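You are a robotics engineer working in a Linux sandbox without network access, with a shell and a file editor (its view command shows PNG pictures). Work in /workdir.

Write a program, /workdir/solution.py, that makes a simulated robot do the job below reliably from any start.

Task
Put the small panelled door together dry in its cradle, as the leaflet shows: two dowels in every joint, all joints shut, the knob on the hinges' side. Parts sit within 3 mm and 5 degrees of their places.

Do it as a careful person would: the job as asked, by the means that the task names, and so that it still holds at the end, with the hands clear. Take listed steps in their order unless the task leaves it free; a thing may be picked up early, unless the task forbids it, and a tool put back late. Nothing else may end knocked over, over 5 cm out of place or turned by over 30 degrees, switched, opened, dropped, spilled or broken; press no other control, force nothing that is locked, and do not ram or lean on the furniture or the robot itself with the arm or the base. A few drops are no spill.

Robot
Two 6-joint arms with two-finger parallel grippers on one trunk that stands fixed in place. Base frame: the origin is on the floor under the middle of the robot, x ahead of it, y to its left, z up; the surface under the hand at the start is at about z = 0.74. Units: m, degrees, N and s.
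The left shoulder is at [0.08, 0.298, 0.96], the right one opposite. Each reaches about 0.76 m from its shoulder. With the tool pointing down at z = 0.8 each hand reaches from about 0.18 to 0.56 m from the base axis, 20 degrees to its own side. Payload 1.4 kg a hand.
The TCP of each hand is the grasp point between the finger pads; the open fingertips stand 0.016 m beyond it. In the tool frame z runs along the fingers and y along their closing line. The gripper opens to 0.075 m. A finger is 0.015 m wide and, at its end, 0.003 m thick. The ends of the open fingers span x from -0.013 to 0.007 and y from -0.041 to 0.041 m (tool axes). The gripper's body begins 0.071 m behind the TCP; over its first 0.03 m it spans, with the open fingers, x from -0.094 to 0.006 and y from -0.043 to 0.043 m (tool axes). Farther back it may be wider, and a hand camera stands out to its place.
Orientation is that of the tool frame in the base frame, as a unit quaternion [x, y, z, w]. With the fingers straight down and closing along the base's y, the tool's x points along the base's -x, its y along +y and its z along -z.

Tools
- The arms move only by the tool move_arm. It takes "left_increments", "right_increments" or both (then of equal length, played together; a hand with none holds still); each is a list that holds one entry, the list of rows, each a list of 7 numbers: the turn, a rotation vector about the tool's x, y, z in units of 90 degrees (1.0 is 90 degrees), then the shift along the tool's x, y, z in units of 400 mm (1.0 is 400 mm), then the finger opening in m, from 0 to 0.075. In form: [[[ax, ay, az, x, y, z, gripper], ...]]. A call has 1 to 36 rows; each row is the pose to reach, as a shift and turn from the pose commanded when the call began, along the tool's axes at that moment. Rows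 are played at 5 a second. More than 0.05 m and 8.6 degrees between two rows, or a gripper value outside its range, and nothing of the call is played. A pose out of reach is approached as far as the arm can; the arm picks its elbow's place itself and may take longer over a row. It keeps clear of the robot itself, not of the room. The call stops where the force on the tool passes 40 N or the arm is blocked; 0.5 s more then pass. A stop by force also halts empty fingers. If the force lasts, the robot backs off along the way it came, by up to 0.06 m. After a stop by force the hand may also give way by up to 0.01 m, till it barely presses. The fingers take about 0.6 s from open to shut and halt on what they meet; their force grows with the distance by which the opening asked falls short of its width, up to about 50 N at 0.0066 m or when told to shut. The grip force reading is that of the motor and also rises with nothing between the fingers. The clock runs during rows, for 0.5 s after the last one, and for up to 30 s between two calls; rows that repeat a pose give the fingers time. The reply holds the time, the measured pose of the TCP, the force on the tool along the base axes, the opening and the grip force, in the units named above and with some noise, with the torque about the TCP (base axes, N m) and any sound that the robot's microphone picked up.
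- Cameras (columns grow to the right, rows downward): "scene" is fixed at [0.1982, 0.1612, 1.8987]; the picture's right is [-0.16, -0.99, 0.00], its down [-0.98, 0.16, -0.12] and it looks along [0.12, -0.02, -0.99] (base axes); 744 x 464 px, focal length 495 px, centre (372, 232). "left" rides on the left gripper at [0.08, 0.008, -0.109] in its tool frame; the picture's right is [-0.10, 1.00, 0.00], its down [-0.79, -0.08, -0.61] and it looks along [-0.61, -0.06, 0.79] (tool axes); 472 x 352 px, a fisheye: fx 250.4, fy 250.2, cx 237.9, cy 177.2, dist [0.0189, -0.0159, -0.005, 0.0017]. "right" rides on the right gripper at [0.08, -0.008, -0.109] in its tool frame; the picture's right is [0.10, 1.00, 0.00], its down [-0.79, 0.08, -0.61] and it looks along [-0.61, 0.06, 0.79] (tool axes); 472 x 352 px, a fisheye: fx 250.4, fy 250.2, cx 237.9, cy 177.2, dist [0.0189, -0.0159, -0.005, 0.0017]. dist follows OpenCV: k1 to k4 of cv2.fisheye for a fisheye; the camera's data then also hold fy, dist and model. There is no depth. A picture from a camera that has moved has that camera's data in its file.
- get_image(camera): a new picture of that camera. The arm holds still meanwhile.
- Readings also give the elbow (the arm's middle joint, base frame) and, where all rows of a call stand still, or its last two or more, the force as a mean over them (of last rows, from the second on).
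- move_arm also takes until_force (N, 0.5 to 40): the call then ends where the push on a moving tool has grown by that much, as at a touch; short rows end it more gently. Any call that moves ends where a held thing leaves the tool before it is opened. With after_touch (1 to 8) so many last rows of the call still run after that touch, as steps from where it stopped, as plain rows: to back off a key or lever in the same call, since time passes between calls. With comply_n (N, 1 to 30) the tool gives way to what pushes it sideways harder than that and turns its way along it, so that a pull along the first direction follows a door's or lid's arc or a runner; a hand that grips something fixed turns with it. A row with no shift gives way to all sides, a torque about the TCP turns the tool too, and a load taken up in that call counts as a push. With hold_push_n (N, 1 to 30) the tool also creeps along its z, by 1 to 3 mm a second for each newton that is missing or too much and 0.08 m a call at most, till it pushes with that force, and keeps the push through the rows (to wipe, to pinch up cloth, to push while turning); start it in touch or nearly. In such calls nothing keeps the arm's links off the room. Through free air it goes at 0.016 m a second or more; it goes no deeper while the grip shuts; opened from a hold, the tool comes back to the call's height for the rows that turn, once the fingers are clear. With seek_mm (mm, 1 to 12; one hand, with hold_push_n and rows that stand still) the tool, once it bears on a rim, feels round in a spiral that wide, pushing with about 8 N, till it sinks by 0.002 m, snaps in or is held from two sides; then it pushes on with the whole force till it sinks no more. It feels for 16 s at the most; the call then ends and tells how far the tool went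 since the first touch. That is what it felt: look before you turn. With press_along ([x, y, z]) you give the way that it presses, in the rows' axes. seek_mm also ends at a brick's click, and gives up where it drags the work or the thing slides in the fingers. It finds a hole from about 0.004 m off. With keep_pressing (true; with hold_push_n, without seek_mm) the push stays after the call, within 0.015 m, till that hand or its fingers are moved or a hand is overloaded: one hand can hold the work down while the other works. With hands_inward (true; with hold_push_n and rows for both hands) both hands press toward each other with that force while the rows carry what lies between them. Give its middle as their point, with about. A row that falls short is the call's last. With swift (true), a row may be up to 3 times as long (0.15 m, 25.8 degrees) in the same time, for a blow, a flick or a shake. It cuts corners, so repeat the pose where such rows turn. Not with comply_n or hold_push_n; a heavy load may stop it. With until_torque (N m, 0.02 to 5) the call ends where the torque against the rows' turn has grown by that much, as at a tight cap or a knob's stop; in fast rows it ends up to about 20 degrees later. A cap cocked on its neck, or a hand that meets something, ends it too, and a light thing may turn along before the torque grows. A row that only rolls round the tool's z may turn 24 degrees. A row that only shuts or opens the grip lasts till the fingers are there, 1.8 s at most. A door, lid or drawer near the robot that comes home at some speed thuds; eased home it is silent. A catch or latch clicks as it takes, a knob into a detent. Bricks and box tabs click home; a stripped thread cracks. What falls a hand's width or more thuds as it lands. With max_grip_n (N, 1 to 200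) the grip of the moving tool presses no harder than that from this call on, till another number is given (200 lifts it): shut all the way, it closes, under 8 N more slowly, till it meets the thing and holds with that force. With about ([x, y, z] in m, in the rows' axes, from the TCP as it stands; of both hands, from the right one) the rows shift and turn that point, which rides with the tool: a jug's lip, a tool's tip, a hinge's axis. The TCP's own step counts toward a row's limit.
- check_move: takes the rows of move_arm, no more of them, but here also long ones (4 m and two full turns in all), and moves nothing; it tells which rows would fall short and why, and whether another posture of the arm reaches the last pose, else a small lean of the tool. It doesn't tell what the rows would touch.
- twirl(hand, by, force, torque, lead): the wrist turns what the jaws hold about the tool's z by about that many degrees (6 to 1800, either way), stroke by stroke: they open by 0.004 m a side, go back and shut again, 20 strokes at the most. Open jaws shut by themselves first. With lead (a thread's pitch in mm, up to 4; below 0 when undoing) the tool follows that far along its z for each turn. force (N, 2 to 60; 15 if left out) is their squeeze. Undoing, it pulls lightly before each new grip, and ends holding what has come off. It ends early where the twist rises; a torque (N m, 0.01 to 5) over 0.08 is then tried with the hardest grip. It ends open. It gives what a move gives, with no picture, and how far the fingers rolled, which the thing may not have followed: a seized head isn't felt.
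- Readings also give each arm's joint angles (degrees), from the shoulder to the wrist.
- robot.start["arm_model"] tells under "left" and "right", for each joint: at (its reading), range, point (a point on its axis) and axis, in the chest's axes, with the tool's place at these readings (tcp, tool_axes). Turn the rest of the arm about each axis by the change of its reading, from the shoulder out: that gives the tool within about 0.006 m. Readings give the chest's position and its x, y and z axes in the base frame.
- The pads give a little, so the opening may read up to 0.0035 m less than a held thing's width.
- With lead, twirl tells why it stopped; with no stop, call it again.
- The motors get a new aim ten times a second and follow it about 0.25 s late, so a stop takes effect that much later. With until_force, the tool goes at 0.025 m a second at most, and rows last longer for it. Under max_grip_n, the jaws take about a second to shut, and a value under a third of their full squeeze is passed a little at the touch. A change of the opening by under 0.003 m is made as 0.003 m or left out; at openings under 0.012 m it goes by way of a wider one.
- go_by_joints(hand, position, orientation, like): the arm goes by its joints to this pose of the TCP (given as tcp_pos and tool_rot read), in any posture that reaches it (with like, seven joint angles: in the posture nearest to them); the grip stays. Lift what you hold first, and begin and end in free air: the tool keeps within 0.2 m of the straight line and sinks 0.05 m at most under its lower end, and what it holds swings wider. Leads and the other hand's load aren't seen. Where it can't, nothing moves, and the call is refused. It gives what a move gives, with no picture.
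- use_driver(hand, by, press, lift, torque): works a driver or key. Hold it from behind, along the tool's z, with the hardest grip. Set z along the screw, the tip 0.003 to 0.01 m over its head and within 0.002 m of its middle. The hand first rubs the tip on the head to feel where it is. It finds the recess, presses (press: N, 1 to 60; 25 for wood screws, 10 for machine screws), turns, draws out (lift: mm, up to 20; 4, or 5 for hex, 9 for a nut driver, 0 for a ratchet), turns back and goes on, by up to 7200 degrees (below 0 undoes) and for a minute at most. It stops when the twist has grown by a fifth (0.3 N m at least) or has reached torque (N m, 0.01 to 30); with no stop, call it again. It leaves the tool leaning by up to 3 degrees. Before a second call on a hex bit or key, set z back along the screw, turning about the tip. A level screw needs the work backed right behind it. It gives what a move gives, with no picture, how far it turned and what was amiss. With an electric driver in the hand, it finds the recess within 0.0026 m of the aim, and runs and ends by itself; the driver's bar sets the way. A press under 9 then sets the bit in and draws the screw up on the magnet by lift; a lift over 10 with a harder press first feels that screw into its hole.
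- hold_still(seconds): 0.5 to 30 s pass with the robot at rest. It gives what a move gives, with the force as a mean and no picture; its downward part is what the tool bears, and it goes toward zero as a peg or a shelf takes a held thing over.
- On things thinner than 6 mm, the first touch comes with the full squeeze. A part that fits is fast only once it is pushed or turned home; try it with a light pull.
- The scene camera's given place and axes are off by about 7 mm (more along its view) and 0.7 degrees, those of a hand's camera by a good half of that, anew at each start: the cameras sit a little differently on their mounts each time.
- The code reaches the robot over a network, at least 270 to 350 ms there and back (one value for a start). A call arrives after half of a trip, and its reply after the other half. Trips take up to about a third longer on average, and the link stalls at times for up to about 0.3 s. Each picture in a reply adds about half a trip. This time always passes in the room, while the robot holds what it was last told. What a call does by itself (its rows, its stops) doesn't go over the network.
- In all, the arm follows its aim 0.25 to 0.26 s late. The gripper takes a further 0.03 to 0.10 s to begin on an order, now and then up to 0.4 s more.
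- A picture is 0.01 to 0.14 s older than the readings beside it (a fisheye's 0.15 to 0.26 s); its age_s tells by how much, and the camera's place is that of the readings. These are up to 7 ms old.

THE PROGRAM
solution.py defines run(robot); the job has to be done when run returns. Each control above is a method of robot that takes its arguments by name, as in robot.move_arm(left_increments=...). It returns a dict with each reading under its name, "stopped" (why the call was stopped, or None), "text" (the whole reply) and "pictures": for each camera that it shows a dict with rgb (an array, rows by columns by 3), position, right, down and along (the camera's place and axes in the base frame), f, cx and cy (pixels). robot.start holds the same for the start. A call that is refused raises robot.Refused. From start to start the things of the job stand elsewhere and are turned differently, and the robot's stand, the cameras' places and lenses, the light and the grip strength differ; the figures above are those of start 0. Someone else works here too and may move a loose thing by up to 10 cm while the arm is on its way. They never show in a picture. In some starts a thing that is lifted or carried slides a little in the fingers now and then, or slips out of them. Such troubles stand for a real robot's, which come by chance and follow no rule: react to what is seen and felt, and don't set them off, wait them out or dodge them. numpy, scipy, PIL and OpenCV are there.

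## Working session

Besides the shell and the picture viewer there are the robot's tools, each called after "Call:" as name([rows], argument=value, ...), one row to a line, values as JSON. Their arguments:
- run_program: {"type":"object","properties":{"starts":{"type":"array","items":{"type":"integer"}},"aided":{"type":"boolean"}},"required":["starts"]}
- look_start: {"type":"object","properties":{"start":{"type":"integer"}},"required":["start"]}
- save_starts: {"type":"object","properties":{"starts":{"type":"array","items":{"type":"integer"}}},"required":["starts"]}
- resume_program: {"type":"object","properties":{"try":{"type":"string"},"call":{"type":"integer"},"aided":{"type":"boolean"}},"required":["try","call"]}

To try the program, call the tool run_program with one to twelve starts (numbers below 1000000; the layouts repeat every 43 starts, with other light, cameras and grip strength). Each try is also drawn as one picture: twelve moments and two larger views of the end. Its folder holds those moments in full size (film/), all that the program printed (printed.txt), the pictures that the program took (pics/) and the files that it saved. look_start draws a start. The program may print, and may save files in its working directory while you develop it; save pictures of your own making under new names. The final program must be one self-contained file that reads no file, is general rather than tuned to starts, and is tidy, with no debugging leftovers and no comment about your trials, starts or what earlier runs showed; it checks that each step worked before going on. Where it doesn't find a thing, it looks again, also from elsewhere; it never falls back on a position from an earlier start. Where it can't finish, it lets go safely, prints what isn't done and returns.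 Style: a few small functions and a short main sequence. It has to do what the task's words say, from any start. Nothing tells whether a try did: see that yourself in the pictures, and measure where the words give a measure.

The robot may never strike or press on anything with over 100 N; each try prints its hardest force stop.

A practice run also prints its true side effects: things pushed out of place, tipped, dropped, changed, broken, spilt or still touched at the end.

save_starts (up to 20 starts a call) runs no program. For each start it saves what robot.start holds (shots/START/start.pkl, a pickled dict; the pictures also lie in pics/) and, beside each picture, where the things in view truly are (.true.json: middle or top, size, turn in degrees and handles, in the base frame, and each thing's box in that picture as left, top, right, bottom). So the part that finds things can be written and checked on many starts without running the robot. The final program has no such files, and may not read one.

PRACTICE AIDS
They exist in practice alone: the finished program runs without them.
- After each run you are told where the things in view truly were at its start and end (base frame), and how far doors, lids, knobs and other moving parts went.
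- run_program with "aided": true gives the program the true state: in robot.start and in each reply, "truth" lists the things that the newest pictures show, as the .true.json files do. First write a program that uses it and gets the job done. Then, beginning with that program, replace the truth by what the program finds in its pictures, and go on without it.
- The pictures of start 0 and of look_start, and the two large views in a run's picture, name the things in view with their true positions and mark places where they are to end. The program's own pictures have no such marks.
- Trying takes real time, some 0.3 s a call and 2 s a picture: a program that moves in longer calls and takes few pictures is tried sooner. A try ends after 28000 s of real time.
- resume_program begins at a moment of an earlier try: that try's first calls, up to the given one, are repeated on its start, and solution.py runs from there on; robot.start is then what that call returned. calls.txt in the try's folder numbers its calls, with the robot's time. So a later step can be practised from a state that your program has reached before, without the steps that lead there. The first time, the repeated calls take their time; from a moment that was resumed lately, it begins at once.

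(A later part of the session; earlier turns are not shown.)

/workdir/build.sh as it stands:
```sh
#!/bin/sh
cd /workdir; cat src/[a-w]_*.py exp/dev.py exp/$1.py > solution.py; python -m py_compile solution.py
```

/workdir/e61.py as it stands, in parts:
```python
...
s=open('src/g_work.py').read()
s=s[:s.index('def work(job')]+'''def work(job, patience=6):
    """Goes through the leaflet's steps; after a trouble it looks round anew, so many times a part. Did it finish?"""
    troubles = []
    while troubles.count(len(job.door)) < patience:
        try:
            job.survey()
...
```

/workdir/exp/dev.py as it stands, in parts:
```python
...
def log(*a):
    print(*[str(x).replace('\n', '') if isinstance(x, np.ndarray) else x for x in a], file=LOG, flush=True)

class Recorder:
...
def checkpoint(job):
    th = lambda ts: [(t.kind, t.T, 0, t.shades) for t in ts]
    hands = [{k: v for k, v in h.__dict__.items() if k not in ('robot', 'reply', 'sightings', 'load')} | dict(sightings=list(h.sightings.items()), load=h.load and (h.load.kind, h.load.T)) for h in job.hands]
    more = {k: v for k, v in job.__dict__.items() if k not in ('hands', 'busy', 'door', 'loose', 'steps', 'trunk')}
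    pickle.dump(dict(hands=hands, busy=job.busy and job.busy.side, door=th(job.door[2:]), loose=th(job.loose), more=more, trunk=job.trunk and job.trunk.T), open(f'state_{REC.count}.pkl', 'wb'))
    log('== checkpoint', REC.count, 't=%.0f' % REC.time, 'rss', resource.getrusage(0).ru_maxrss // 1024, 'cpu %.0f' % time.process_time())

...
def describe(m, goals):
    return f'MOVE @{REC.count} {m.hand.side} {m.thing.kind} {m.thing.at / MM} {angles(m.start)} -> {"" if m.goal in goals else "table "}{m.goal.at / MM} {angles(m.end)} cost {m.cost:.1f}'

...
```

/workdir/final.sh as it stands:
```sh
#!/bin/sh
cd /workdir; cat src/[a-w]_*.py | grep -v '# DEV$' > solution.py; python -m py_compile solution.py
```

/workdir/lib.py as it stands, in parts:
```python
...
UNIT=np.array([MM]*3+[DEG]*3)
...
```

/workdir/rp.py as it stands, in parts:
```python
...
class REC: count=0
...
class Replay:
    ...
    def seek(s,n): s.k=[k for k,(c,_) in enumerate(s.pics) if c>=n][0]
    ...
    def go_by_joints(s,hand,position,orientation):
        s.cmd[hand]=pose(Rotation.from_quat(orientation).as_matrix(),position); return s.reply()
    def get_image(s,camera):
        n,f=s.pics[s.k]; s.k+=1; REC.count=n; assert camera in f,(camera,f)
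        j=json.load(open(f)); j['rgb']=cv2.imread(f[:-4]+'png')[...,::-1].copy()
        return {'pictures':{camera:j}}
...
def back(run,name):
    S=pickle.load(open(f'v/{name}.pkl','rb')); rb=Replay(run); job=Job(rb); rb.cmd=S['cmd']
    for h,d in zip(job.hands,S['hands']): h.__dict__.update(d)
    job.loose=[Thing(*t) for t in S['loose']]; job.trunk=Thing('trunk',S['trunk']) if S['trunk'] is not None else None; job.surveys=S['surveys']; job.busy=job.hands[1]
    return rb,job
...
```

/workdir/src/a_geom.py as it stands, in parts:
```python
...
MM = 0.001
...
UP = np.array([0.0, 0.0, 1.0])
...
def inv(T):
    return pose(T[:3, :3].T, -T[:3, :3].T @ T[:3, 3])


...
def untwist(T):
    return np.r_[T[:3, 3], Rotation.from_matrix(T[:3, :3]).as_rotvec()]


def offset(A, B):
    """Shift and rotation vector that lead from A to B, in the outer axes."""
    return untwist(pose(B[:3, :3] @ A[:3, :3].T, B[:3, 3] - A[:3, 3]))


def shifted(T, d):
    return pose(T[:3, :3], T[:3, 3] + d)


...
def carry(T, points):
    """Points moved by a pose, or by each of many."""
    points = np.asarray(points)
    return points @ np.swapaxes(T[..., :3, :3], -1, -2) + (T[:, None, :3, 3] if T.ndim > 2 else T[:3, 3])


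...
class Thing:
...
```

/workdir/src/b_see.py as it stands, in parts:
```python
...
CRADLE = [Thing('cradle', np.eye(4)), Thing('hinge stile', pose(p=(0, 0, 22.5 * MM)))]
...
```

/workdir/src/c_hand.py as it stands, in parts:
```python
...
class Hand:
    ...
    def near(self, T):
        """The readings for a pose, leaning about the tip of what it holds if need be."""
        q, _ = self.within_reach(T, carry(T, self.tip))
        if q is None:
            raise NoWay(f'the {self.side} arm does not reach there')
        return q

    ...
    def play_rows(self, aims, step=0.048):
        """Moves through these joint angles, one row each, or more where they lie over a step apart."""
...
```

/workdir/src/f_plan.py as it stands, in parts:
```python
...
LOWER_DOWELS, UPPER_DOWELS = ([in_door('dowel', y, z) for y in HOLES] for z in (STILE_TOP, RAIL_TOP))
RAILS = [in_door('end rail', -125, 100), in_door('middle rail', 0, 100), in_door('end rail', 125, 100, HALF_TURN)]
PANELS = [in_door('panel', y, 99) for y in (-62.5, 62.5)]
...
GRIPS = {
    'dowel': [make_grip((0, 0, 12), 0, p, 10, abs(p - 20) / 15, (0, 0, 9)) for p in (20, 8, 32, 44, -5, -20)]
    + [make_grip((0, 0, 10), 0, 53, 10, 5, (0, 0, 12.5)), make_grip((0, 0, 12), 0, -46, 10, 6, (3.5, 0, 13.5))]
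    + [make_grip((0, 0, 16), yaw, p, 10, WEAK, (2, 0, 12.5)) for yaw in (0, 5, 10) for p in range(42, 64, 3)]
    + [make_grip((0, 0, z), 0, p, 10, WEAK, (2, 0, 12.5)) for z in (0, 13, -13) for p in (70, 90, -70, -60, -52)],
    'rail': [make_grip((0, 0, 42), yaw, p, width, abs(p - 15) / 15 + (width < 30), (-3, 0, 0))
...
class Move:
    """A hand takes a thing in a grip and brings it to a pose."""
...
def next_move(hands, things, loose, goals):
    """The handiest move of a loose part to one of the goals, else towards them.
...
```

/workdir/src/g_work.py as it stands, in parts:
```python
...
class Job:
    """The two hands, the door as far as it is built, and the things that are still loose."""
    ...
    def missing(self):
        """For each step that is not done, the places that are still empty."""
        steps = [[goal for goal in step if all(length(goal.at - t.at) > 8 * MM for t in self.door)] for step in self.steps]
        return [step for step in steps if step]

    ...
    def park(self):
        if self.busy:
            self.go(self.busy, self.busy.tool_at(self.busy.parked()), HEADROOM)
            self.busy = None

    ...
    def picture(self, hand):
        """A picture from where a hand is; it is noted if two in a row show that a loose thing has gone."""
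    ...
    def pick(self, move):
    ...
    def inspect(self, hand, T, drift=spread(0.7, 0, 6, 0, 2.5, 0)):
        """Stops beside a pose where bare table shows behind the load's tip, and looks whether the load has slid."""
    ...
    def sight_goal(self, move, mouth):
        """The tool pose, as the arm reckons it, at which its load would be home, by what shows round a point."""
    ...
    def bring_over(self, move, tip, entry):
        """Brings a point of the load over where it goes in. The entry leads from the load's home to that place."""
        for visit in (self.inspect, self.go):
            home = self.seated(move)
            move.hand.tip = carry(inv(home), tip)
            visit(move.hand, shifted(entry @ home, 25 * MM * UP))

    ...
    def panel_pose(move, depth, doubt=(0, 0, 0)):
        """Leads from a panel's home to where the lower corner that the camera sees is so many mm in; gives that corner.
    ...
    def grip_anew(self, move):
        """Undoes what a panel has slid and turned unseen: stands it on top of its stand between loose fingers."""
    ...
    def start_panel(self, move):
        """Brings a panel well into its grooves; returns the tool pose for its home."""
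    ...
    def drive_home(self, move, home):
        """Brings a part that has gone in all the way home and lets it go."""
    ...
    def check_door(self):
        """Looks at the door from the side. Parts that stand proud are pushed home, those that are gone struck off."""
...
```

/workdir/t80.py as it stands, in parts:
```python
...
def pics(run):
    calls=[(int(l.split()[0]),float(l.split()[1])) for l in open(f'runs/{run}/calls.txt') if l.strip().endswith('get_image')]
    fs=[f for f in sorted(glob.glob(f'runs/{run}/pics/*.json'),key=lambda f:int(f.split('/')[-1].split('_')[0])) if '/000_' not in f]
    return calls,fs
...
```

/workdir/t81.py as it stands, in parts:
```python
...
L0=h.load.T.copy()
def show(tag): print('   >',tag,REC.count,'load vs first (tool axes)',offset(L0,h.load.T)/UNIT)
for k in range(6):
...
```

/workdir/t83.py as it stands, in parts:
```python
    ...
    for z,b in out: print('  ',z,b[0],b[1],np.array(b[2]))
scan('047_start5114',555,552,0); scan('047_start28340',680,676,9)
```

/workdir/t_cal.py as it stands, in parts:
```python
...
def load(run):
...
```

```bash
cd /workdir && cat src/f_plan.py
```

```text
# ---------------------------------------------------------------- planning

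def in_door(kind, y, z, T=np.eye(4)):
    return Thing(kind, shifted(T, np.array([0, y, z]) * MM))


LOWER_DOWELS, UPPER_DOWELS = ([in_door('dowel', y, z) for y in HOLES] for z in (STILE_TOP, RAIL_TOP))
RAILS = [in_door('end rail', -125, 100), in_door('middle rail', 0, 100), in_door('end rail', 125, 100, HALF_TURN)]
PANELS = [in_door('panel', y, 99) for y in (-62.5, 62.5)]


class Surroundings:
    """The table and things that a hand has to keep clear of."""

    def __init__(self, things):
        self.parts = [(t.points(), t.solids()) for t in things]
        self.bounds = np.array([(points.min(0), points.max(0)) for points, _ in self.parts])

    def near(self, points, margin):
        near = (points.min(0) - margin < self.bounds[:, 1]) & (self.bounds[:, 0] < points.max(0) + margin)
        return [self.parts[k] for k in np.flatnonzero(near.all(1))]

    def gap(self, thing, table=-1.5 * MM):
        points, solids = thing.points(), thing.solids()
        gaps = [points[:, 2].min() - table, 30 * MM]
        for their_points, their_solids in self.near(points, 30 * MM):
            gaps += [distance(their_solids, points).min(), distance(solids, their_points).min()]
        return min(gaps)

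    def gripper_gap(self, hand, T, opening, table=-1.5 * MM):
        """The gap to the gripper at a pose, also as the robot reads it: it keeps that pose off its own trunk."""
        gap = self.gap(hand.gripper(T, opening), table)
        if (T[:3, 3] - hand.base[:3, 3])[0] < 0.25:
            gap = min(gap, TRUNK.gap(hand.gripper(hand.foot @ forward(hand.joints_for(T)), opening), -1) - 2 * MM)
        return gap

    def arm_gap(self, hand, q):
        """The gap to the wrist and the forearm."""
        _, _, elbow, wrist, centre, _ = carry(hand.base, links(q)[1])
        points = np.vstack([np.linspace(centre, wrist, 3), np.linspace(wrist, elbow, 7)])
        return min([30 * MM] + [distance(solids, points).min() - 42 * MM for _, solids in self.near(points, 70 * MM)])

    def hides(self, point, eye):
        return any(hidden(eye, point[None], solids, 0)[0] for _, solids in self.near(np.array([point, eye]), 0))


TRUNK = Surroundings([Thing('trunk', np.eye(4))])


@dataclass(eq=False)
class Grip:
    """The tool's pose in a thing's frame, the thing's width, how unhandy that is, and how short of home it lets go.

    A slanting grip needs slack between the open fingers, and gives the thing a tipping as they shut.
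    """
    T: np.ndarray
    width: float
    cost: float
    short: float = 0.0
    slack: float = 0.0
    tipping: np.ndarray = field(default_factory=pose)


def make_grip(point, yaw, pitch, width, cost, pad=(0, 0, 0)):
    """The grip that lays a point of the pads on a point of the thing, in mm and degrees."""
    R = pointing(yaw * DEG, pitch * DEG)
    return Grip(pose(R, (point - R @ pad) * MM), width * MM, cost)


def panel_grips():
    """Grips for a panel, the better if its lower corner shows. One that would meet the rails lets it slide the last bit."""
    rails = Surroundings(RAILS)
    for pitch, y, depth in product(range(-40, 41, 8), range(-24, 25, 12), (15, 30, 42, 55)):
        grip = make_grip((0, y, 60 - depth), 90, pitch, 5, abs(pitch - 8) / 30 + depth / 30 + abs(y) / 40)
        _, down, along = carry(inv(grip.T @ CAMERA_MOUNT), (0, -43 * MM, -60 * MM))
        grip.cost += max(0, np.arctan2(-down, along) / DEG - 36) / 2
        if distance(gripper_shape(5).solids[6:] @ inv(grip.T), SHAPES['panel'].points).min() > 1.5 * MM:
            for short in (0, 10, 18, 26, 34):
                if rails.gap(Thing('gripper', shifted(PANELS[0].T @ grip.T, short * MM * UP), 13)) > 2.5 * MM:
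                    yield replace(grip, cost=grip.cost + (2 + short / 15) * bool(short), short=short * MM)
                    break


def stile_grips(stances, best=0):
    """Grips for the knob stile by y, yaw and pitch, each as deep as the gripper's body allows; one y is best."""
    stile = Surroundings([Thing('knob stile', np.eye(4))])
    for y, yaw, pitch in stances:
        grips = (make_grip((0, y, z), yaw, pitch, 24, abs(pitch) / 30 + abs(y - best) / 20 + z / 15) for z in (2, 9, 15))
        yield from islice((grip for grip in grips if stile.gap(Thing('gripper', grip.T, 40), -1) > 3.5 * MM), 1)


def slanting_grip(y, way):
    """A grip for a stile that lies close to something: the fingers tip it away, over its lower edge."""
    tipping = turned(np.eye(4), np.array([way * 12, 0, -22.5]) * MM, (0, way * 22 * DEG, 0))
    return replace(make_grip((0, y, 16), np.sign(y) * 90, 0, 24, WEAK), slack=23 * MM, tipping=tipping)


# Grips that cost this much serve only to move things about on the table.
WEAK = 8
RAIL_SIDES = ((0, 50), (90, 24), (180, 50), (270, 24))
KNOB_IN_SIGHT = list(product((1, -1), (-30, -22, -15, 0, 15, 22, 30, 38), (26, 32, 38, 50)))
GRIPS = {
    'dowel': [make_grip((0, 0, 12), 0, p, 10, abs(p - 20) / 15, (0, 0, 9)) for p in (20, 8, 32, 44, -5, -20)]
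    + [make_grip((0, 0, 10), 0, 53, 10, 5, (0, 0, 12.5)), make_grip((0, 0, 12), 0, -46, 10, 6, (3.5, 0, 13.5))]
    + [make_grip((0, 0, 16), yaw, p, 10, WEAK, (2, 0, 12.5)) for yaw in (0, 5, 10) for p in range(42, 64, 3)]
    + [make_grip((0, 0, z), 0, p, 10, WEAK, (2, 0, 12.5)) for z in (0, 13, -13) for p in (70, 90, -70, -60, -52)],
    'rail': [make_grip((0, 0, 42), yaw, p, width, abs(p - 15) / 15 + (width < 30), (-3, 0, 0))
             for yaw, width in RAIL_SIDES for p in (15, 0, 28, 40, 52, 64, -15, -46)]
    + [make_grip((0, 0, z), yaw, p, width, WEAK, (x, 0, 8)) for yaw, width in RAIL_SIDES
       for p, x, z in ((90, 0, 0), (64, -3, 42), (70, -3, 42), (0, 5, 44), (0, 11, 44))],
    'panel': list(panel_grips()),
    'stile': [*stile_grips((side * y, side * 90, p) for side, p, y in KNOB_IN_SIGHT),
              *(slanting_grip(y, way) for y in (-26, 26) for way in (1, -1))],
}
FLIPS = [np.eye(4), pose(ry(np.pi))]
SYMMETRIES = {
    'dowel': np.array([flip @ pose(rz(yaw * DEG)) for flip in FLIPS for yaw in range(0, 360, 15)]),
    'end rail': np.array(FLIPS),
    'middle rail': np.array(FLIPS + [HALF_TURN @ flip for flip in FLIPS]),
    'panel': np.array([np.eye(4), HALF_TURN]),
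    'knob stile': np.array([np.eye(4)]),
}
RESTS = {
    'dowel': [resting('dowel', [0]), resting('dowel', range(0, 180, 45), ry(90 * DEG))],
    'rail': [resting('rail', range(0, 360, 45)), resting('rail', range(0, 360, 45), ry(90 * DEG))],
    'panel': [],
    'stile': [resting('knob stile', range(0, 360, 20))],
}


def approach_cost(hand, T, thing, opening, around, way, short):
    """How unhandy it is to bring the gripper straight down from a way above a pose at a thing to short of it."""
    pivot = thing.foot() + way * UP
    top, lean = hand.within_reach(shifted(T, (way + 4 * MM) * UP), pivot, 9 if thing.kind == 'panel' else 3)
    if top is None:
        return np.inf
    gap = around.arm_gap(hand, hand.joints_for(T))
    for height in np.linspace(short, way + 20 * MM, 4):
        gap = min(gap, around.gripper_gap(hand, shifted(T, height * UP), opening))
        if gap < 0.5 * MM:
            return np.inf
    eye = (hand.tool_at(top) @ hand.camera)[:3, 3]
    blind = sum(around.hides(pivot + 5 * MM * UP, eye - (back, 0, 0)) for back in (0, 18 * MM))
    failures = sum(length(offset(T, other) / spread(25, 25, 25, 20, 20, 20)) < 1 for other in hand.shunned)
    return lean + lean ** 2 / 8 + 8 * MM / gap + 2.5 * blind + 4 * failures


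def best_approach(hand, thing, hold, opening, around, way, short=0.0):
    """The cost and pose of the handiest way to bring the tool to a pose in a thing's frame."""
    poses = thing.T @ SYMMETRIES[thing.kind] @ hold
    q = inverse(inv(hand.base) @ poses) - hand.model[6:12]
    costs = 6 * DEG / room(q).clip(1e-6) + (q[:, 4] ** 2 + 0.4 * q[:, 5] ** 2) + 20 * poses[:, 2, 1] ** 2
    costs += ((-45 * DEG - q[:, 2]).clip(0) / (10 * DEG)) ** 2
    costs += 20 * (abs(q[:, 5]) > 112 * DEG)
    costs[(room(q) < 2 * DEG) | (poses[:, 2, 2] > -0.3) | (abs(poses[:, 2, 1]) > 0.4)] = np.inf
    best = np.inf, None
    for k in np.argsort(costs):
        if costs[k] >= best[0]:
            break
        cost = costs[k] + approach_cost(hand, poses[k], thing, opening, around, way, short)
        best = min(best, (cost, poses[k]), key=lambda pair: pair[0])
    return best


@dataclass
class Move:
    """A hand takes a thing in a grip and brings it to a pose."""
    cost: float = np.inf
    hand: Hand = None
    thing: Thing = None
    grip: Grip = None
    start: np.ndarray = None
    end: np.ndarray = None
    goal: Thing = None


WAY_IN = {'dowel': 20 * MM, 'rail': 20 * MM, 'panel': 116 * MM, 'stile': 20 * MM}
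WAY_OUT = {'dowel': 20 * MM, 'rail': 20 * MM, 'panel': 30 * MM, 'stile': 20 * MM}


class Planner:
    """Plans moves among things as they now stand."""

    def __init__(self, hands, things):
        self.hands, self.things = hands, things
        self.around = lru_cache(None)(lambda moved: Surroundings([t for t in things if t is not moved]))
        self.take, self.put = lru_cache(None)(self.take), lru_cache(None)(self.put)

    def take(self, hand, thing, grip):
        return best_approach(hand, thing, grip.tipping @ grip.T, grip.width + grip.slack + 10 * MM, self.around(thing),
                             WAY_OUT[thing.family])

    def put(self, hand, goal, grip):
        return best_approach(hand, goal, grip.T, max(grip.width + 6 * MM, 13 * MM), self.around(None),
                             WAY_IN[goal.family], grip.short)

    def holds(self, grips):
        return product(sorted(grips, key=lambda grip: grip.cost), self.hands)

    def in_place(self, thing, grips=None, goal=None):
        """The handiest way to take hold of a thing where it is."""
        best = Move()
        for grip, hand in self.holds(grips or GRIPS[thing.family]):
            if grip.cost + 0.5 > best.cost:
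                break
            take, start = self.take(hand, thing, grip)
            if grip.cost + take < best.cost:
                best = Move(grip.cost + take, hand, thing, grip, start, start, goal)
        return best

    def direct(self, thing, goal, limit=WEAK):
        """The handiest move of a thing to a goal, in a grip that costs less than a limit."""
        best = Move()
        for grip, hand in self.holds(GRIPS[thing.family]):
            if grip.cost + 1 > min(best.cost, limit):
                break
            take, start = self.take(hand, thing, grip)
            if grip.cost + take < best.cost:
                put, end = self.put(hand, goal, grip)
                if grip.cost + put + take < best.cost:
                    best = Move(grip.cost + put + take, hand, thing, grip, start, end, goal)
        return best

    def free_places(self, thing, rests):
        """The thing as it could rest on the table, beginning with the places that both arms reach best."""
        chest = self.hands[0].base @ inv(self.hands[0].foot)
        spots = carry(chest, [(x, y, 0.74) for x in np.arange(0.26, 0.52, 0.03) for y in np.arange(-0.48, 0.49, 0.04)])
        for spot, (R, z) in product(sorted(spots, key=lambda spot: length(spot - carry(chest, (0.35, 0, 0.74)))), rests):
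            place = Thing(thing.kind, pose(R, (*spot[:2], z)))
            if place.points()[:, 0].min() > -0.24 and self.around(thing).gap(place, -np.inf) > 25 * MM:
                yield place

    def aside(self, move):
        """The move that brings what a hand holds back to where it was, or else to a free place."""
        grip = replace(move.grip, T=inv(move.hand.load.T), short=0)
        for place in [move.thing, *self.free_places(move.thing, sum(RESTS[move.thing.family], []))]:
            cost, end = self.put(move.hand, place, grip)
            if cost < 25:
                return replace(move, end=end, goal=place)
        return replace(move, end=move.start, goal=move.thing)

    def roundabout(self, thing, goals, coming=()):
        """The move to a place on the table from which a thing gets on best, when other things have come."""
        others, best, least = [t for t in self.things if t is not thing], Move(), np.inf
        now, later = Planner(self.hands, others), Planner(self.hands, [*others, *coming])
        for rests in RESTS[thing.family]:
            for place in islice(self.free_places(thing, rests), 25 * len(rests)):
                move = now.direct(thing, place, least)
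                if move.cost < least:
                    onward = min(later.direct(place, goal, min(least - move.cost, WEAK)).cost for goal in goals)
                    onward = min(onward, 40 + min(later.in_place(place).cost, 30))
                    if move.cost + onward < least:
                        best, least = move, move.cost + onward
            if best.hand:
                break
        return best


def next_move(hands, things, loose, goals):
    """The handiest move of a loose part to one of the goals, else towards them.

    Parts that the rails and panels would shut in go first, and dowels of that sort are moved away in time.
    """
    if sum(thing.family == goals[0].family for thing in loose) < len(goals):
        raise Trouble(f'a {goals[0].family} is missing')
    coming = [part for part in RAILS + PANELS if part not in things]
    now, later = Planner(hands, things), Planner(hands, things + coming)
    urge = {t: min(later.in_place(t).cost, 40) for t in loose if t.family in ('dowel', goals[0].family)}
    if goals == RAILS:
        for dowel in (t for t in urge if t.kind == 'dowel' and urge[t] > now.in_place(t).cost + 6):
            if (move := now.roundabout(dowel, UPPER_DOWELS[::2], coming)).hand:
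                return move
    pairs = [(thing, goal) for thing in urge for goal in goals if thing.kind == goal.kind]

    def rank(move):
        if goals[0].kind != 'panel' or move.hand is None:
            return move.cost - 2 * urge.get(move.thing, 0)
        then = Planner(hands, [t for t in things if t is not move.thing] + [move.goal])
        return move.cost + min([99] + [then.direct(t, goal).cost for t, goal in pairs if t != move.thing and goal != move.goal])

    move = min((now.direct(*pair) for pair in pairs), default=Move(), key=rank)
    for thing in sorted(dict(pairs), key=urge.get):
        if move.hand is None:
            move = now.roundabout(thing, [goal for goal in goals if goal.kind == thing.kind])
    if move.hand is None:
        raise NoWay(f'no {goals[0].family} is within reach')
    return move


def route(hand, goal, around, height, opening):
    """Three legs of readings that lead to a pose: straight up, across at a height or over what is higher, and down."""
    def gap(q):
        return min(around.arm_gap(hand, q), *map(around.gap, hand.body(hand.tool_at(q), opening)))

    def rise(T, margin):
        """How far a pose must rise to be clear."""
        lift = max(0, height - hand.lowest(T))
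        while gap(q := hand.near(shifted(T, lift * UP))) < margin or hand.lowest(hand.tool_at(q)) < height - 3 * MM:
            lift += 10 * MM
        return lift

    def climb(T, lift):
        return [hand.near(shifted(T, z * UP)) for z in np.linspace(0, lift, 2 + int(lift / (20 * MM)))]

    ends, ways = (hand.tool, goal), []
    lifts = np.array([rise(T, 12 * MM) for T in ends])
    first, last = (hand.near(shifted(T, lift * UP)) for T, lift in zip(ends, lifts))
    shares = np.linspace(0, 1, 4 + int(abs(last - first).max() / (4 * DEG)))
    for inward in (0, 0.06, 0.12, 0.18):
        with suppress(NoWay):
            poses = [shifted(hand.tool_at(first + share * (last - first)), (-inward * np.sin(np.pi * share), 0, 0))
                     for share in shares]
            more = np.r_[0, [rise(T, 29 * MM if abs(last - first).max() > 8 * DEG else 10 * MM) for T in poses[1:-1]], 0]
            more = ndimage.maximum_filter1d(more, 3)
            across = np.array([hand.near(shifted(T, lift * UP)) for T, lift in zip(poses, more)])
            least = min(map(gap, np.vstack([across, (across[1:] + across[:-1]) / 2])))
            log('    route', inward, lifts / MM, more / MM, 'least %.0f' % (least / MM))  # DEV
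            radii = [length(forward(q)[:2, 3]) for q in across]
            if least > 8 * MM and min(radii) > min(0.135, radii[0], radii[-1]) - 5 * MM:
                ways.append((more.max() + inward / 2, more[[0, -1]] + lifts, across))
                if more.max() < 35 * MM:
                    break
    if not ways:
        raise NoWay(f'the {hand.side} hand has no free way')
    _, lifts, across = min(ways, key=lambda way: way[0])
    up, down = (climb(T, lift) if lift > MM else [] for T, lift in zip(ends, lifts))
    return up[1:], list(across[1:]), down[-2::-1]
```

```bash
cd /workdir && cat > t86.py <<'E'
from rp import *
run='047_start5114'; rb,job=back(run,run); rb.width=.004
job.door=list(CRADLE)+LOWER_DOWELS+RAILS; job.loose=[t for t in job.loose if t.family not in('dowel','rail')]
rb.seek(539); job.busy=None
job.picture=lambda hand: hand.picture()
def pic2(hand):
    n,f=rb.pics[rb.k]
    if rb.pics[rb.k+1][0]==n+2: rb.k+=1
    return hand.picture()
job.go=lambda hand,T,height=None,opening=None: (setattr(hand,'opening',hand.opening if opening is None else opening),hand.go_by_joints(hand.near(shifted(T,.004*UP))),hand.play_rows([hand.near(T)]))
m=next_move(job.hands,job.things,job.loose,PANELS); h=m.hand
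print(h.side,m.thing.at/MM,m.goal.at/MM,m.cost,'grip',untwist(m.grip.T)/UNIT,m.grip.short)
job.pick(m)
job.picture=pic2
L0=h.load.T.copy()
def show(tag): print('   >',tag,REC.count,'load vs first (tool axes)',offset(L0,h.load.T)/UNIT)
for k in range(2):
    entry,corner=job.panel_pose(m,0,(0,0,0))
    job.bring_over(m,corner,entry); show('inspect')
    for _ in range(2):
        home=job.sight_goal(m,carry(entry,corner)); show('goal')
print([(t.kind,(t.at/MM).round()) for t in job.loose])
pickle.dump(dict(hands=[{k:v for k,v in x.__dict__.items() if k not in('robot','reply','load','q','aim','gap','force')} for x in job.hands],
  loose=[(t.kind,t.T,0,t.shades) for t in job.loose],trunk=job.trunk and job.trunk.T,load=h.load.T,side=h.side,thing=m.thing.T,grip=GRIPS['panel'].index(m.grip),start=m.start,end=m.end,goal=PANELS.index(m.goal)),open('v/t86.pkl','wb'))
E
OMP_NUM_THREADS=1 python t86.py 2>&1 | tail -40; cat lib.py | head -20
```

```text
right [-180.01  255.14   66.55] [  0.  -62.5  99. ] 5.786075898331062 grip [   0.      0.     30.   -109.16  109.16   31.3 ] 0.0
  hover [-0.61 -0.11 -0.08  0.15 -0.   -0.59] 0.51 168
  hover [-0.54  0.23 -0.08  0.11 -0.03 -0.57] 0.51 168
  shut 4.0 [ 0.02 -0.09 -0.06 -0.03 -0.01 -0.01]
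  load [ 0.83 -0.08  0.06 -0.15 -0.27 -0.12] 0.77 98
  load [-0.01  0.29 -0.18 -0.22  0.06 -0.04] 0.57 147
  SLID [-0.11  0.13 -4.3  -0.26  0.74  0.02] 0.67
   > inspect 555 load vs first (tool axes) [ 2.99  0.19  3.16  0.17  0.74 -0.2 ]
  locate [-0.16 -0.29  0.33  0.14  0.14 -0.13] 0.96 324
  load [ 0.07 -0.12 -0.19  0.19 -0.03 -0.05] 0.55 146
  seat [0. 0. 0.] 0.0 0
   > goal 558 load vs first (tool axes) [ 3.05  0.18  3.36  0.06  0.71 -0.03]
  locate [-0.23  0.03  0.27  0.21  0.16 -0.11] 0.95 323
  load [ 0.04  0.    0.08 -0.12  0.09  0.03] 0.47 146
  seat [ 0.   -0.45 -0.  ] 1.0 1
   > goal 563 load vs first (tool axes) [ 3.01  0.11  3.3   0.13  0.8  -0.14]
  load [ 0.06 -0.03 -0.15  0.03 -0.08  0.03] 0.65 146
  (slid) [-0.24 -0.37 -3.7   0.19 -2.51  0.14] 0.66
   > inspect 578 load vs first (tool axes) [ 3.02  0.11  3.48  0.09  0.71 -0.14]
  locate [ 0.04 -0.1   0.21  0.19  0.18 -0.06] 0.94 352
  load [ 0.02  0.01 -0.04  0.12  0.   -0.02] 0.5 146
  seat [0. 0. 0.] 0.0 0
   > goal 581 load vs first (tool axes) [ 3.04  0.19  3.52  0.01  0.71 -0.05]
  locate [-0.26  0.29  0.48  0.16  0.17 -0.04] 0.94 332
  load [ 0.03 -0.    0.16 -0.03  0.12 -0.05] 0.54 139
  seat [-0.87 -0.21 -0.  ] 1.0 7
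   > goal 586 load vs first (tool axes) [ 2.97  0.15  3.38  0.06  0.83 -0.04]
[('leaflet', array([ 199., -363.,   10.])), ('rack', array([  20., -325.,   11.])), ('knob stile', array([-142., -234.,   23.])), ('stand', array([-163.,  313.,   14.])), ('panel', array([-146.,  369.,   66.]))]
import glob,pickle,json,sys,time
for f in sorted(glob.glob('/workdir/src/[a-w]_*.py')): exec(compile(open(f).read(),f,'exec'))
np.set_printoptions(precision=2,suppress=True,linewidth=180)
def save(name,ims,cols=2,s=1.0):
    ims=[cv2.resize(i,None,fx=s,fy=s,interpolation=cv2.INTER_CUBIC if s>=1 else cv2.INTER_AREA) for i in ims]
    H=max(i.shape[0] for i in ims); W=max(i.shape[1] for i in ims)
    ims=[cv2.copyMakeBorder(i,0,H-i.shape[0],0,W-i.shape[1],0) for i in ims]
    while len(ims)%cols: ims.append(ims[0]*0)
    cv2.imwrite('/workdir/v/'+name+'.png',np.vstack([np.hstack(ims[i:i+cols]) for i in range(0,len(ims),cols)])[...,::-1])
def mkview(d):
    v=View.__new__(View); v.__dict__=dict(d); v.gripper=d['gripper'] and Thing('gripper',*d['gripper']); return v
def overlay(v,things,s=2,col=(255,0,0),others=None):
    im=cv2.resize(v.rgb,None,fx=s,fy=s,interpolation=cv2.INTER_CUBIC)
    for t in things:
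        e=v.open_edges(t,[o for o in (others or things) if o.kind!='gripper'])
        for u in v.project(carry(t.T,e[:,:3])): cv2.circle(im,tuple((((u+.5)*s-.5)*16).astype(int)),10,col,-1,shift=4)
    return im
UNIT=np.array([MM]*3+[DEG]*3)
def log(*a): print(*a)
def cut(v,point,r=60,s=3,things=(),others=None):
```

```bash
cd /workdir && cat > exp/g1.py <<'E'

def door_truth(hand, tag):
    tr = hand.robot.get_image(camera='scene')['truth']
    log('  TRUTH', tag, [(t['name'][:7], (np.array(t['centre']) * 1000).round(1).tolist(), t['yaw'], t['tilt']) for t in tr if any(k in t['name'] for k in ('panel', 'slotted', 'twin', 'hinge'))])
    if hand.load:
        log('  believed', carry(hand.foot @ inv(hand.base), (hand.tool @ hand.load.T)[:3, 3]) / MM)

@guarded
def run(robot):
    global JOB
    S = pickle.load(open('/workdir/v/t86.pkl', 'rb'))
    JOB = job = Job(Recorder(robot, 601))
    for h, d in zip(job.hands, S['hands']):
        h.__dict__.update(d); h.adrift = True; h.strain = np.zeros(6)
    job.door = list(CRADLE) + LOWER_DOWELS + RAILS; job.loose = [Thing(*t) for t in S['loose']]
    job.trunk = Thing('trunk', S['trunk']) if S['trunk'] is not None else None
    job.surveys = 1
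    hand = job.busy = job.hands[1]; job.hands[0].opening = job.hands[0].gap
    hand.load, hand.opening = Thing('panel', S['load']), 0
    hand.go_by_joints(hand.q)
    move = Move(0, hand, Thing('panel', S['thing']), GRIPS['panel'][S['grip']], S['start'], S['end'], PANELS[S['goal']])
    door_truth(hand, 'before')
    job.grip_anew(move)
    door_truth(hand, 'anew')
    job.drive_home(move, job.start_panel(move))
    checkpoint(job)
    move = next_move(job.hands, job.things, job.loose, job.missing()[0]); hand = move.hand
    log(describe(move, PANELS))
    job.pick(move)
    job.inspect(hand, shifted(move.start, 60 * MM * UP))
    door_truth(hand, 'before')
    job.grip_anew(move)
    door_truth(hand, 'anew')
    job.drive_home(move, job.start_panel(move))
    job.check_door()
    job.park()
    door_truth(hand, 'end')
E
./build.sh g1
```

```text
(no output)
```

Call:
resume_program(try="047_start5114", call=601, aided=true)

```text
start 5114: the program ran to its end; ended at 1414 s after 161 calls; force stops 0; side effects: none; picture: runs/048_start5114/film.png
truly, at the start (base frame, m): knob stile middle [0.342, -0.262, 0.762], turned -96.0 degrees; end rail middle [0.515, 0.194, 0.795], turned 32.0 degrees; twin-grooved rail middle [0.439, 0.258, 0.795], turned 77.0 degrees; end rail middle [0.618, -0.038, 0.795], turned 178.0 degrees; plywood door panel middle [0.35, 0.34, 0.806], turned -107.0 degrees; plywood door panel middle [0.315, 0.225, 0.806], turned -107.0 degrees; fluted dowel middle [0.568, -0.129, 0.76], turned 144.0 degrees; fluted dowel middle [0.63, -0.511, 0.76], turned -135.0 degrees; fluted dowel middle [0.627, -0.275, 0.76], turned 97.0 degrees; fluted dowel middle [0.465, -0.121, 0.766], turned -100.0 degrees; fluted dowel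 middle [0.549, -0.537, 0.76], turned -143.0 degrees; fluted dowel middle [0.568, -0.505, 0.76], turned -94.0 degrees; fluted dowel middle [0.279, -0.371, 0.76], turned -1.0 degrees; fluted dowel middle [0.426, -0.085, 0.76], turned -86.0 degrees; fluted dowel middle [0.408, -0.031, 0.76], turned 106.0 degrees; fluted dowel middle [0.361, -0.049, 0.76], turned -149.0 degrees
truly, at the end (base frame, m): knob stile middle [0.342, -0.262, 0.762], turned -96.0 degrees; end rail middle [0.495, -0.155, 0.84], turned 90.0 degrees; twin-grooved rail middle [0.495, -0.03, 0.84], turned 90.0 degrees; end rail middle [0.495, 0.095, 0.84], turned -90.0 degrees; plywood door panel middle [0.495, 0.033, 0.839], turned 90.0 degrees; plywood door panel middle [0.495, -0.093, 0.839], turned -90.0 degrees; fluted dowel middle [0.63, -0.511, 0.76], turned -135.0 degrees; fluted dowel middle [0.627, -0.275, 0.76], turned 97.0 degrees; fluted dowel middle [0.549, -0.537, 0.76], turned -143.0 degrees; fluted dowel middle [0.568, -0.505, 0.76], turned -94.0 degrees; fluted dowel middle [0.361, -0.049, 0.76], turned -149.0 degrees; fluted dowel middle [0.392, -0.073, 0.76], turned -15.0 degrees; slotted block middle [0.332, 0.282, 0.754], turned -107.0 degrees
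```

```bash
cd /workdir && ./final.sh; grep -v -e steer -e route runs/048_start5114/log.txt | cut -c1-330 | head -150
```

```text
  truth new 603 knob stile [ 342. -262.  762.] -96.0 0
  truth new 603 end rail [ 494. -155.  840.] 90.0 0
  truth new 603 middle rail [495. -30. 840.] 90.0 0
  truth new 603 end rail [495.  95. 840.] -90.0 0
  truth new 603 panel [350. 340. 806.] -107.0 0
  truth new 603 dowel [ 495. -166.  784.] 134.0 1
  truth new 603 dowel [ 630. -511.  760.] -135.0 0
  truth new 603 dowel [ 627. -275.  760.] 97.0 0
  truth new 603 dowel [ 495. -144.  784.] -89.0 1
  truth new 603 dowel [ 549. -537.  760.] -143.0 0
  truth new 603 dowel [ 568. -505.  760.] -94.0 0
  truth new 603 dowel [495. -19. 784.] 75.0 0
  truth new 603 dowel [495. 106. 786.] -90.0 1
  truth new 603 dowel [495.  84. 784.] 136.0 0
  truth new 603 dowel [361. -49. 760.] -149.0 0
  TRUTH before [('twin-gr', [495.0, -30.0, 840.0], 90.0, 0), ('plywood', [350.0, 340.0, 806.0], -107.0, 0), ('plywood', [422.0, -95.0, 966.0], -91.0, 14)]
  believed [ 422.8 -102.7  970.3]
  stands [ 0.   0.7 17.9  0.5 -0.1  0.1] [ 0.2  0.8 21.1  1.1 -0.   0.2] [3.2 6.4 5.9]
  gripped anew [ 0.1  0.1  0.3 -0.1  0.   0. ] 0.0041
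  truth new 615 dowel [495. -41. 784.] -136.0 0
  load [ 0.3 -0.1  0.5 -0.1 -0.2  0.1] 0.67 150
  (slid) [ 0.5 -0.   0.4 -0.1 -0.1  0.1] 0.68
  TRUTH anew [('twin-gr', [495.0, -30.0, 840.0], 90.0, 0), ('plywood', [350.0, 340.0, 806.0], -107.0, 0), ('plywood', [229.0, 232.0, 949.0], -107.0, 0)]
  believed [235.1 225.2 949.9]
  load [ 0.2 -0.1  0.5  0.   0.2 -0.2] 0.66 151
  (slid) [ 0.1 -0.1  0.5  0.   0.1 -0.2] 0.67
  locate [-0.  -0.1  0.   0.1  0.2 -0.1] 0.95 369
  load [ 0.  -0.1 -0.   0.2 -0.  -0.1] 0.56 154
  seat [0. 0. 0.] 0.0 0
  locate [-0.4  0.3  0.3  0.1  0.1  0. ] 0.94 364
  load [-0.   0.1 -0.   0.   0.  -0. ] 0.53 154
  seat [-0.8 -0.1 -0. ] 0.75 12
  feed 0 [-0.2  0.3  1.1] [ 0.2 -0.2 -0.1] 0.0
  feed 2 [0.4 0.  1.1] [ 0.  -0.2 -0. ] 0.0
  feed 3.5 [-0.1  0.9  0.6] [ 0.1 -0.1 -0. ] 0.0
  feed 4.5 [1.  0.1 1.6] [ 0.  -0.2  0. ] 0.0
  feed 5.5 [ 0.1 -0.4 -1.7] [-0.1  0.   0.1] 0.0
  feed 6.5 [ 0.1 -0.4 -0.7] [-0.1  0.   0.1] 0.0
  feed 8 [ 0.1 -0.4  0.8] [-0.1  0.   0.1] 0.0
  feed 10 [ 0.3 -0.5 -0.3] [-0.   0.1  0. ] 0.0
  feed 12 [ 0.8 -0.2  2.9] [ 0.2 -0.3 -0. ] 0.0
  feed 14 [0.6 0.7 3. ] [ 0.6 -0.1  0.1] 0.0
  feed 19 [-0.2  0.4  1.7] [ 0.3 -0.2 -0.1] 0.0
  feed 26 [ 0.2 -0.2 -0.8] [ 0.4 -0.2  0. ] 0.0
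  feed 35 [-0.4  0.3  1.1] [0.  0.1 0.1] 0.0
  feed 45 [-0.5  0.2 -0.4] [0.  0.3 0. ] 0.0
  feed 57 [-0.5 -0.2 -1.9] [-0.2  0.4  0.1] 0.0
  feed 70 [-0.3  0.1 -1.5] [-0.1  0.3 -0. ] 0.0
  feed 85 [-0.7  0.4  0.2] [0.  0.2 0.1] 0.0
  feed 102 [-0.1 -0.3  2.2] [-0.2 -0.2  0. ] 0.0
  feed 109 [ 0.1 -0.3  3.6] [-0.2 -0.3 -0. ] 0.0
  feed 115 [ 0.  -0.6  1.1] [-0.1 -0.2 -0.1] 0.0
  feed 121 [ 0.3 -0.   5.8] [-0.2 -0.2 -0.2] 0.0
== checkpoint 652 t=1242 rss 151 cpu 3
MOVE @652 left panel [-146.   369.    66.4] yaw 73 pitch 32 -> [ 0.  62.5 99. ] yaw -90 pitch 32 cost 7.8
  truth new 659 panel [495. -93. 839.] -90.0 0
  truth new 659 dowel [392. -73. 760.] -15.0 0
  truth new 659 stand [332. 282. 754.] -107.0 0
  truth new 659 hinge stile [495. -30. 762.] -90.0 0
  hover [ 0.2 -0.8 -0.6 -0.2  0.1 -0.3] 0.57 158
  hover [ 0.3 -0.7 -0.9 -0.3  0.1 -0.3] 0.57 158
  shut 4.1 [-0.2  0.3 -1.6  0.1  0.3 -0.1]
  load [ 1.  -0.  -0.4 -0.1 -0.3 -0.2] 0.6 77
  load [ 0.1 -0.  -0.   0.1 -0.   0. ] 0.83 125
  (slid) [ 0.1 -0.  -0.   0.1  0.   0. ] 0.83
  TRUTH before [('twin-gr', [495.0, -30.0, 840.0], 89.0, 0), ('plywood', [280.0, 340.0, 869.0], -107.0, 0), ('plywood', [495.0, -93.0, 839.0], -90.0, 0), ('slotted', [332.0, 282.0, 754.0], -107.0, 0), ('hinge s', [495.0, -30.0, 762.0], -90.0, 0)]
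  believed [277.5 337.  868.1]
  stands [ 0.6  0.  -0.4  0.1 -0.1  0. ] [ 0.2 -1.  -2.1 -0.2  0.1  0.2] [0.1 0.  1. ]
  gripped anew [-1.1 -0.  -0.6  0.1  0.4 -0.2] 0.0041
  load [ 0.6  0.   0.2 -0.1 -0.2 -0.2] 0.81 129
  (slid) [ 1.3 -0.1 -0.2 -0.   0.3 -0.2] 0.83
  TRUTH anew [('twin-gr', [495.0, -30.0, 840.0], 89.0, 0), ('plywood', [265.0, 344.0, 870.0], -107.0, 0), ('plywood', [495.0, -93.0, 839.0], -90.0, 0), ('slotted', [332.0, 282.0, 754.0], -107.0, 0)]
  believed [262.  341.8 868.4]
  load [-0.1  0.  -0.2  0.   0.2  0.2] 0.8 128
  (slid) [-0.   0.  -0.3  0.1  0.3  0.2] 0.8
  locate [-0.9 -1.8 -0.1 -0.1  0.2  0.2] 0.82 409
  load [ 0.1 -0.1  0.   0.  -0.  -0.1] 0.65 128
  seat [0. 0. 0.] 0.0 0
  locate [-0.5 -1.9 -0.2 -0.1  0.2  0.1] 0.78 355
  load [-0.2 -0.1 -0.1  0.   0.1 -0.1] 0.67 128
  seat [-0.3  0.1  0. ] 0.93 30
  feed 0 [ 1.7 -0.5  3.7] [-0.2 -0.4  0. ] 0.0
  feed 2 [ 2.4 -0.9  2.7] [-0.3 -0.5  0. ] 0.0
  feed 3.5 [ 1.9 -1.3  4.1] [-0.3 -0.6  0.1] 0.0
  feed 4.5 [ 2.4 -3.   4.9] [-0.6 -0.8 -0.1] 0.0
  feed 5.5 [ 1.6 -2.1  5.6] [-0.8 -0.9 -0.3] 0.0
  load [ 0.   0.1  0.1 -0.  -0.1  0.2] 0.78 128
  (slid) [ 0.   0.1  0.1 -0.1 -0.1  0.2] 0.78
  locate [-1.1 -1.9 -0.3 -0.1  0.3  0.2] 0.85 422
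  load [ 0.1 -0.1  0.1  0.1 -0.1 -0.1] 0.64 128
  seat [0. 0. 0.] 0.0 0
  locate [-0.2 -2.5 -0.2 -0.1  0.2  0. ] 0.81 350
  load [-0.  -0.1 -0.1 -0.1  0.  -0.1] 0.66 128
  seat [-0.2  0.   0. ] 0.85 28
  feed 0 [ 0.5 -0.1  1.1] [-0.1 -0.2 -0.1] 0.0
  feed 2 [0.4 0.  0.6] [-0.1 -0.2 -0. ] 0.0
  feed 3.5 [-0.3 -0.7 -0.1] [ 0.  -0.1 -0.1] 0.0
  feed 4.5 [-0.  -1.8 -0.6] [-0.1 -0.1  0. ] 0.0
  feed 5.5 [ 0.3 -1.   0.1] [-0.1 -0.   0.2] 0.0
  feed 6.5 [-0.1  0.1  0.4] [-0.1 -0.   0.3] 0.0
  feed 8 [ 0.3 -0.1  2. ] [-0.2 -0.1 -0.2] 0.0
  feed 10 [-0.  -0.1  2. ] [-0.2 -0.  -0. ] 0.0
  feed 12 [0.7 0.3 3.3] [-0.4 -0.3 -0.1] 0.0
  feed 14 [0.6 0.7 2.8] [-0.4 -0.1  0.3] 0.0
  feed 19 [0.7 0.4 0.5] [ 0.1 -0.1 -0. ] 0.0
  feed 26 [ 0.8 -0.1  0.4] [-0.  -0.3 -0. ] 0.0
  feed 35 [-0.1  0.  -1. ] [ 0.2  0.1 -0. ] 0.0
  feed 45 [-0.3  0.6 -3.1] [0.4 0.4 0. ] 0.0
  feed 57 [ 0.   0.5 -3.1] [0.3 0.4 0. ] 0.0
  feed 70 [-0.2  0.5 -2.2] [ 0.1 -0.   0. ] 0.0
  feed 85 [0.  0.3 1.4] [ 0.  -0.1  0.1] 0.0
  feed 102 [0.5 0.  4.8] [-0.2 -0.4  0.1] 0.0
  feed 109 [ 0.2 -0.   2.9] [-0.1 -0.3  0. ] 0.0
  feed 115 [ 0.4 -0.6  2.8] [-0.2 -0.4 -0. ] 0.0
  feed 121 [ 0.2 -1.1  5.2] [-0.3 -0.2  0. ] 0.0
  truth new 757 panel [495.  33. 839.] 90.0 0
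  truth new 757 rack [ 515. -355.  751.] -90.0 0
  locate [ 1.1 -0.5 -0.6  0.1 -0.  -0.2] 0.7 1029
  locate [ 1.3 -0.7 -0.9  0.   0.1 -0.1] 0.71 1020
  seen end rail [-125.  100.] -0.3 [-0.1 -0.  -0.3 -0.1 -0.2 -0.1] 0.76 369
  seen middle rail [  0. 100.] -0.2 [ 0.   0.1 -0.1 -0.2  0.3  0.2] 0.72 345
  seen end rail [125. 100.] -0.3 [-0.1  0.  -0.2 -0.   0.1 -0.2] 0.78 376
  seen panel [-62.5  99. ] -0.8 [-0.2 -0.2  0.2  0.1 -0.  -0.1] 0.61 212
  seen panel [62.5 99. ] -1.0 [-0.1  0.3  0.3 -0.1 -0.   0.1] 0.57 205
  TRUTH end [('twin-gr', [495.0, -30.0, 840.0], 90.0, 0), ('plywood', [495.0, 33.0, 839.0], 90.0, 0), ('plywood', [495.0, -93.0, 839.0], -90.0, 0), ('slotted', [332.0, 282.0, 754.0], -107.0, 0)]
```

View /workdir/runs/048_start5114/film.png

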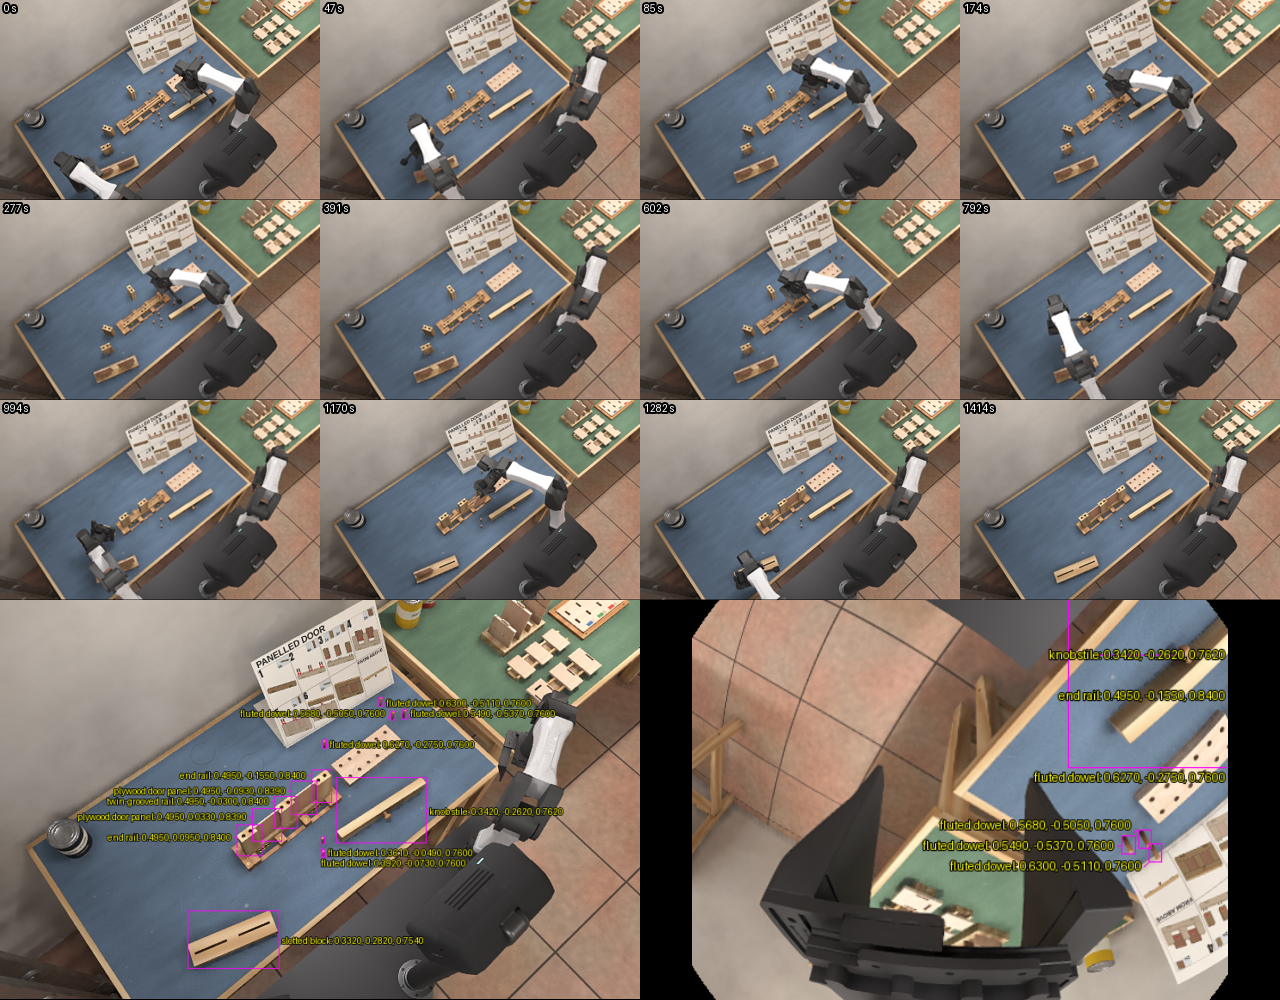

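```bash
cd /workdir && ./final.sh && grep -c DEV solution.py; grep -n "log(\|snap(\|open(" solution.py | head; cp solution.py old/final_049.py; rm -rf old/src_c15a; cp -r src old/src_c15a; python -c "
import random
r=random.Random(20261231); s=[]
while len(s)<12:
    n=r.randrange(200,999999)
    if all(n%43!=m%43 for m in s): s.append(n)
print(s,[n%43 for n in s])"
```

```text
0
417:        warmth = np.log(colour[..., 0] / colour[..., 2])
833:            light = cv2.GaussianBlur(np.log(view.rgb.max(-1).astype(np.float32) + 10), (0, 0), 1)
[838431, 281689, 283267, 756315, 995107, 903092, 696690, 11918, 470379, 274434, 755135, 62793] [17, 39, 26, 31, 1, 6, 4, 7, 2, 8, 12, 13]
```

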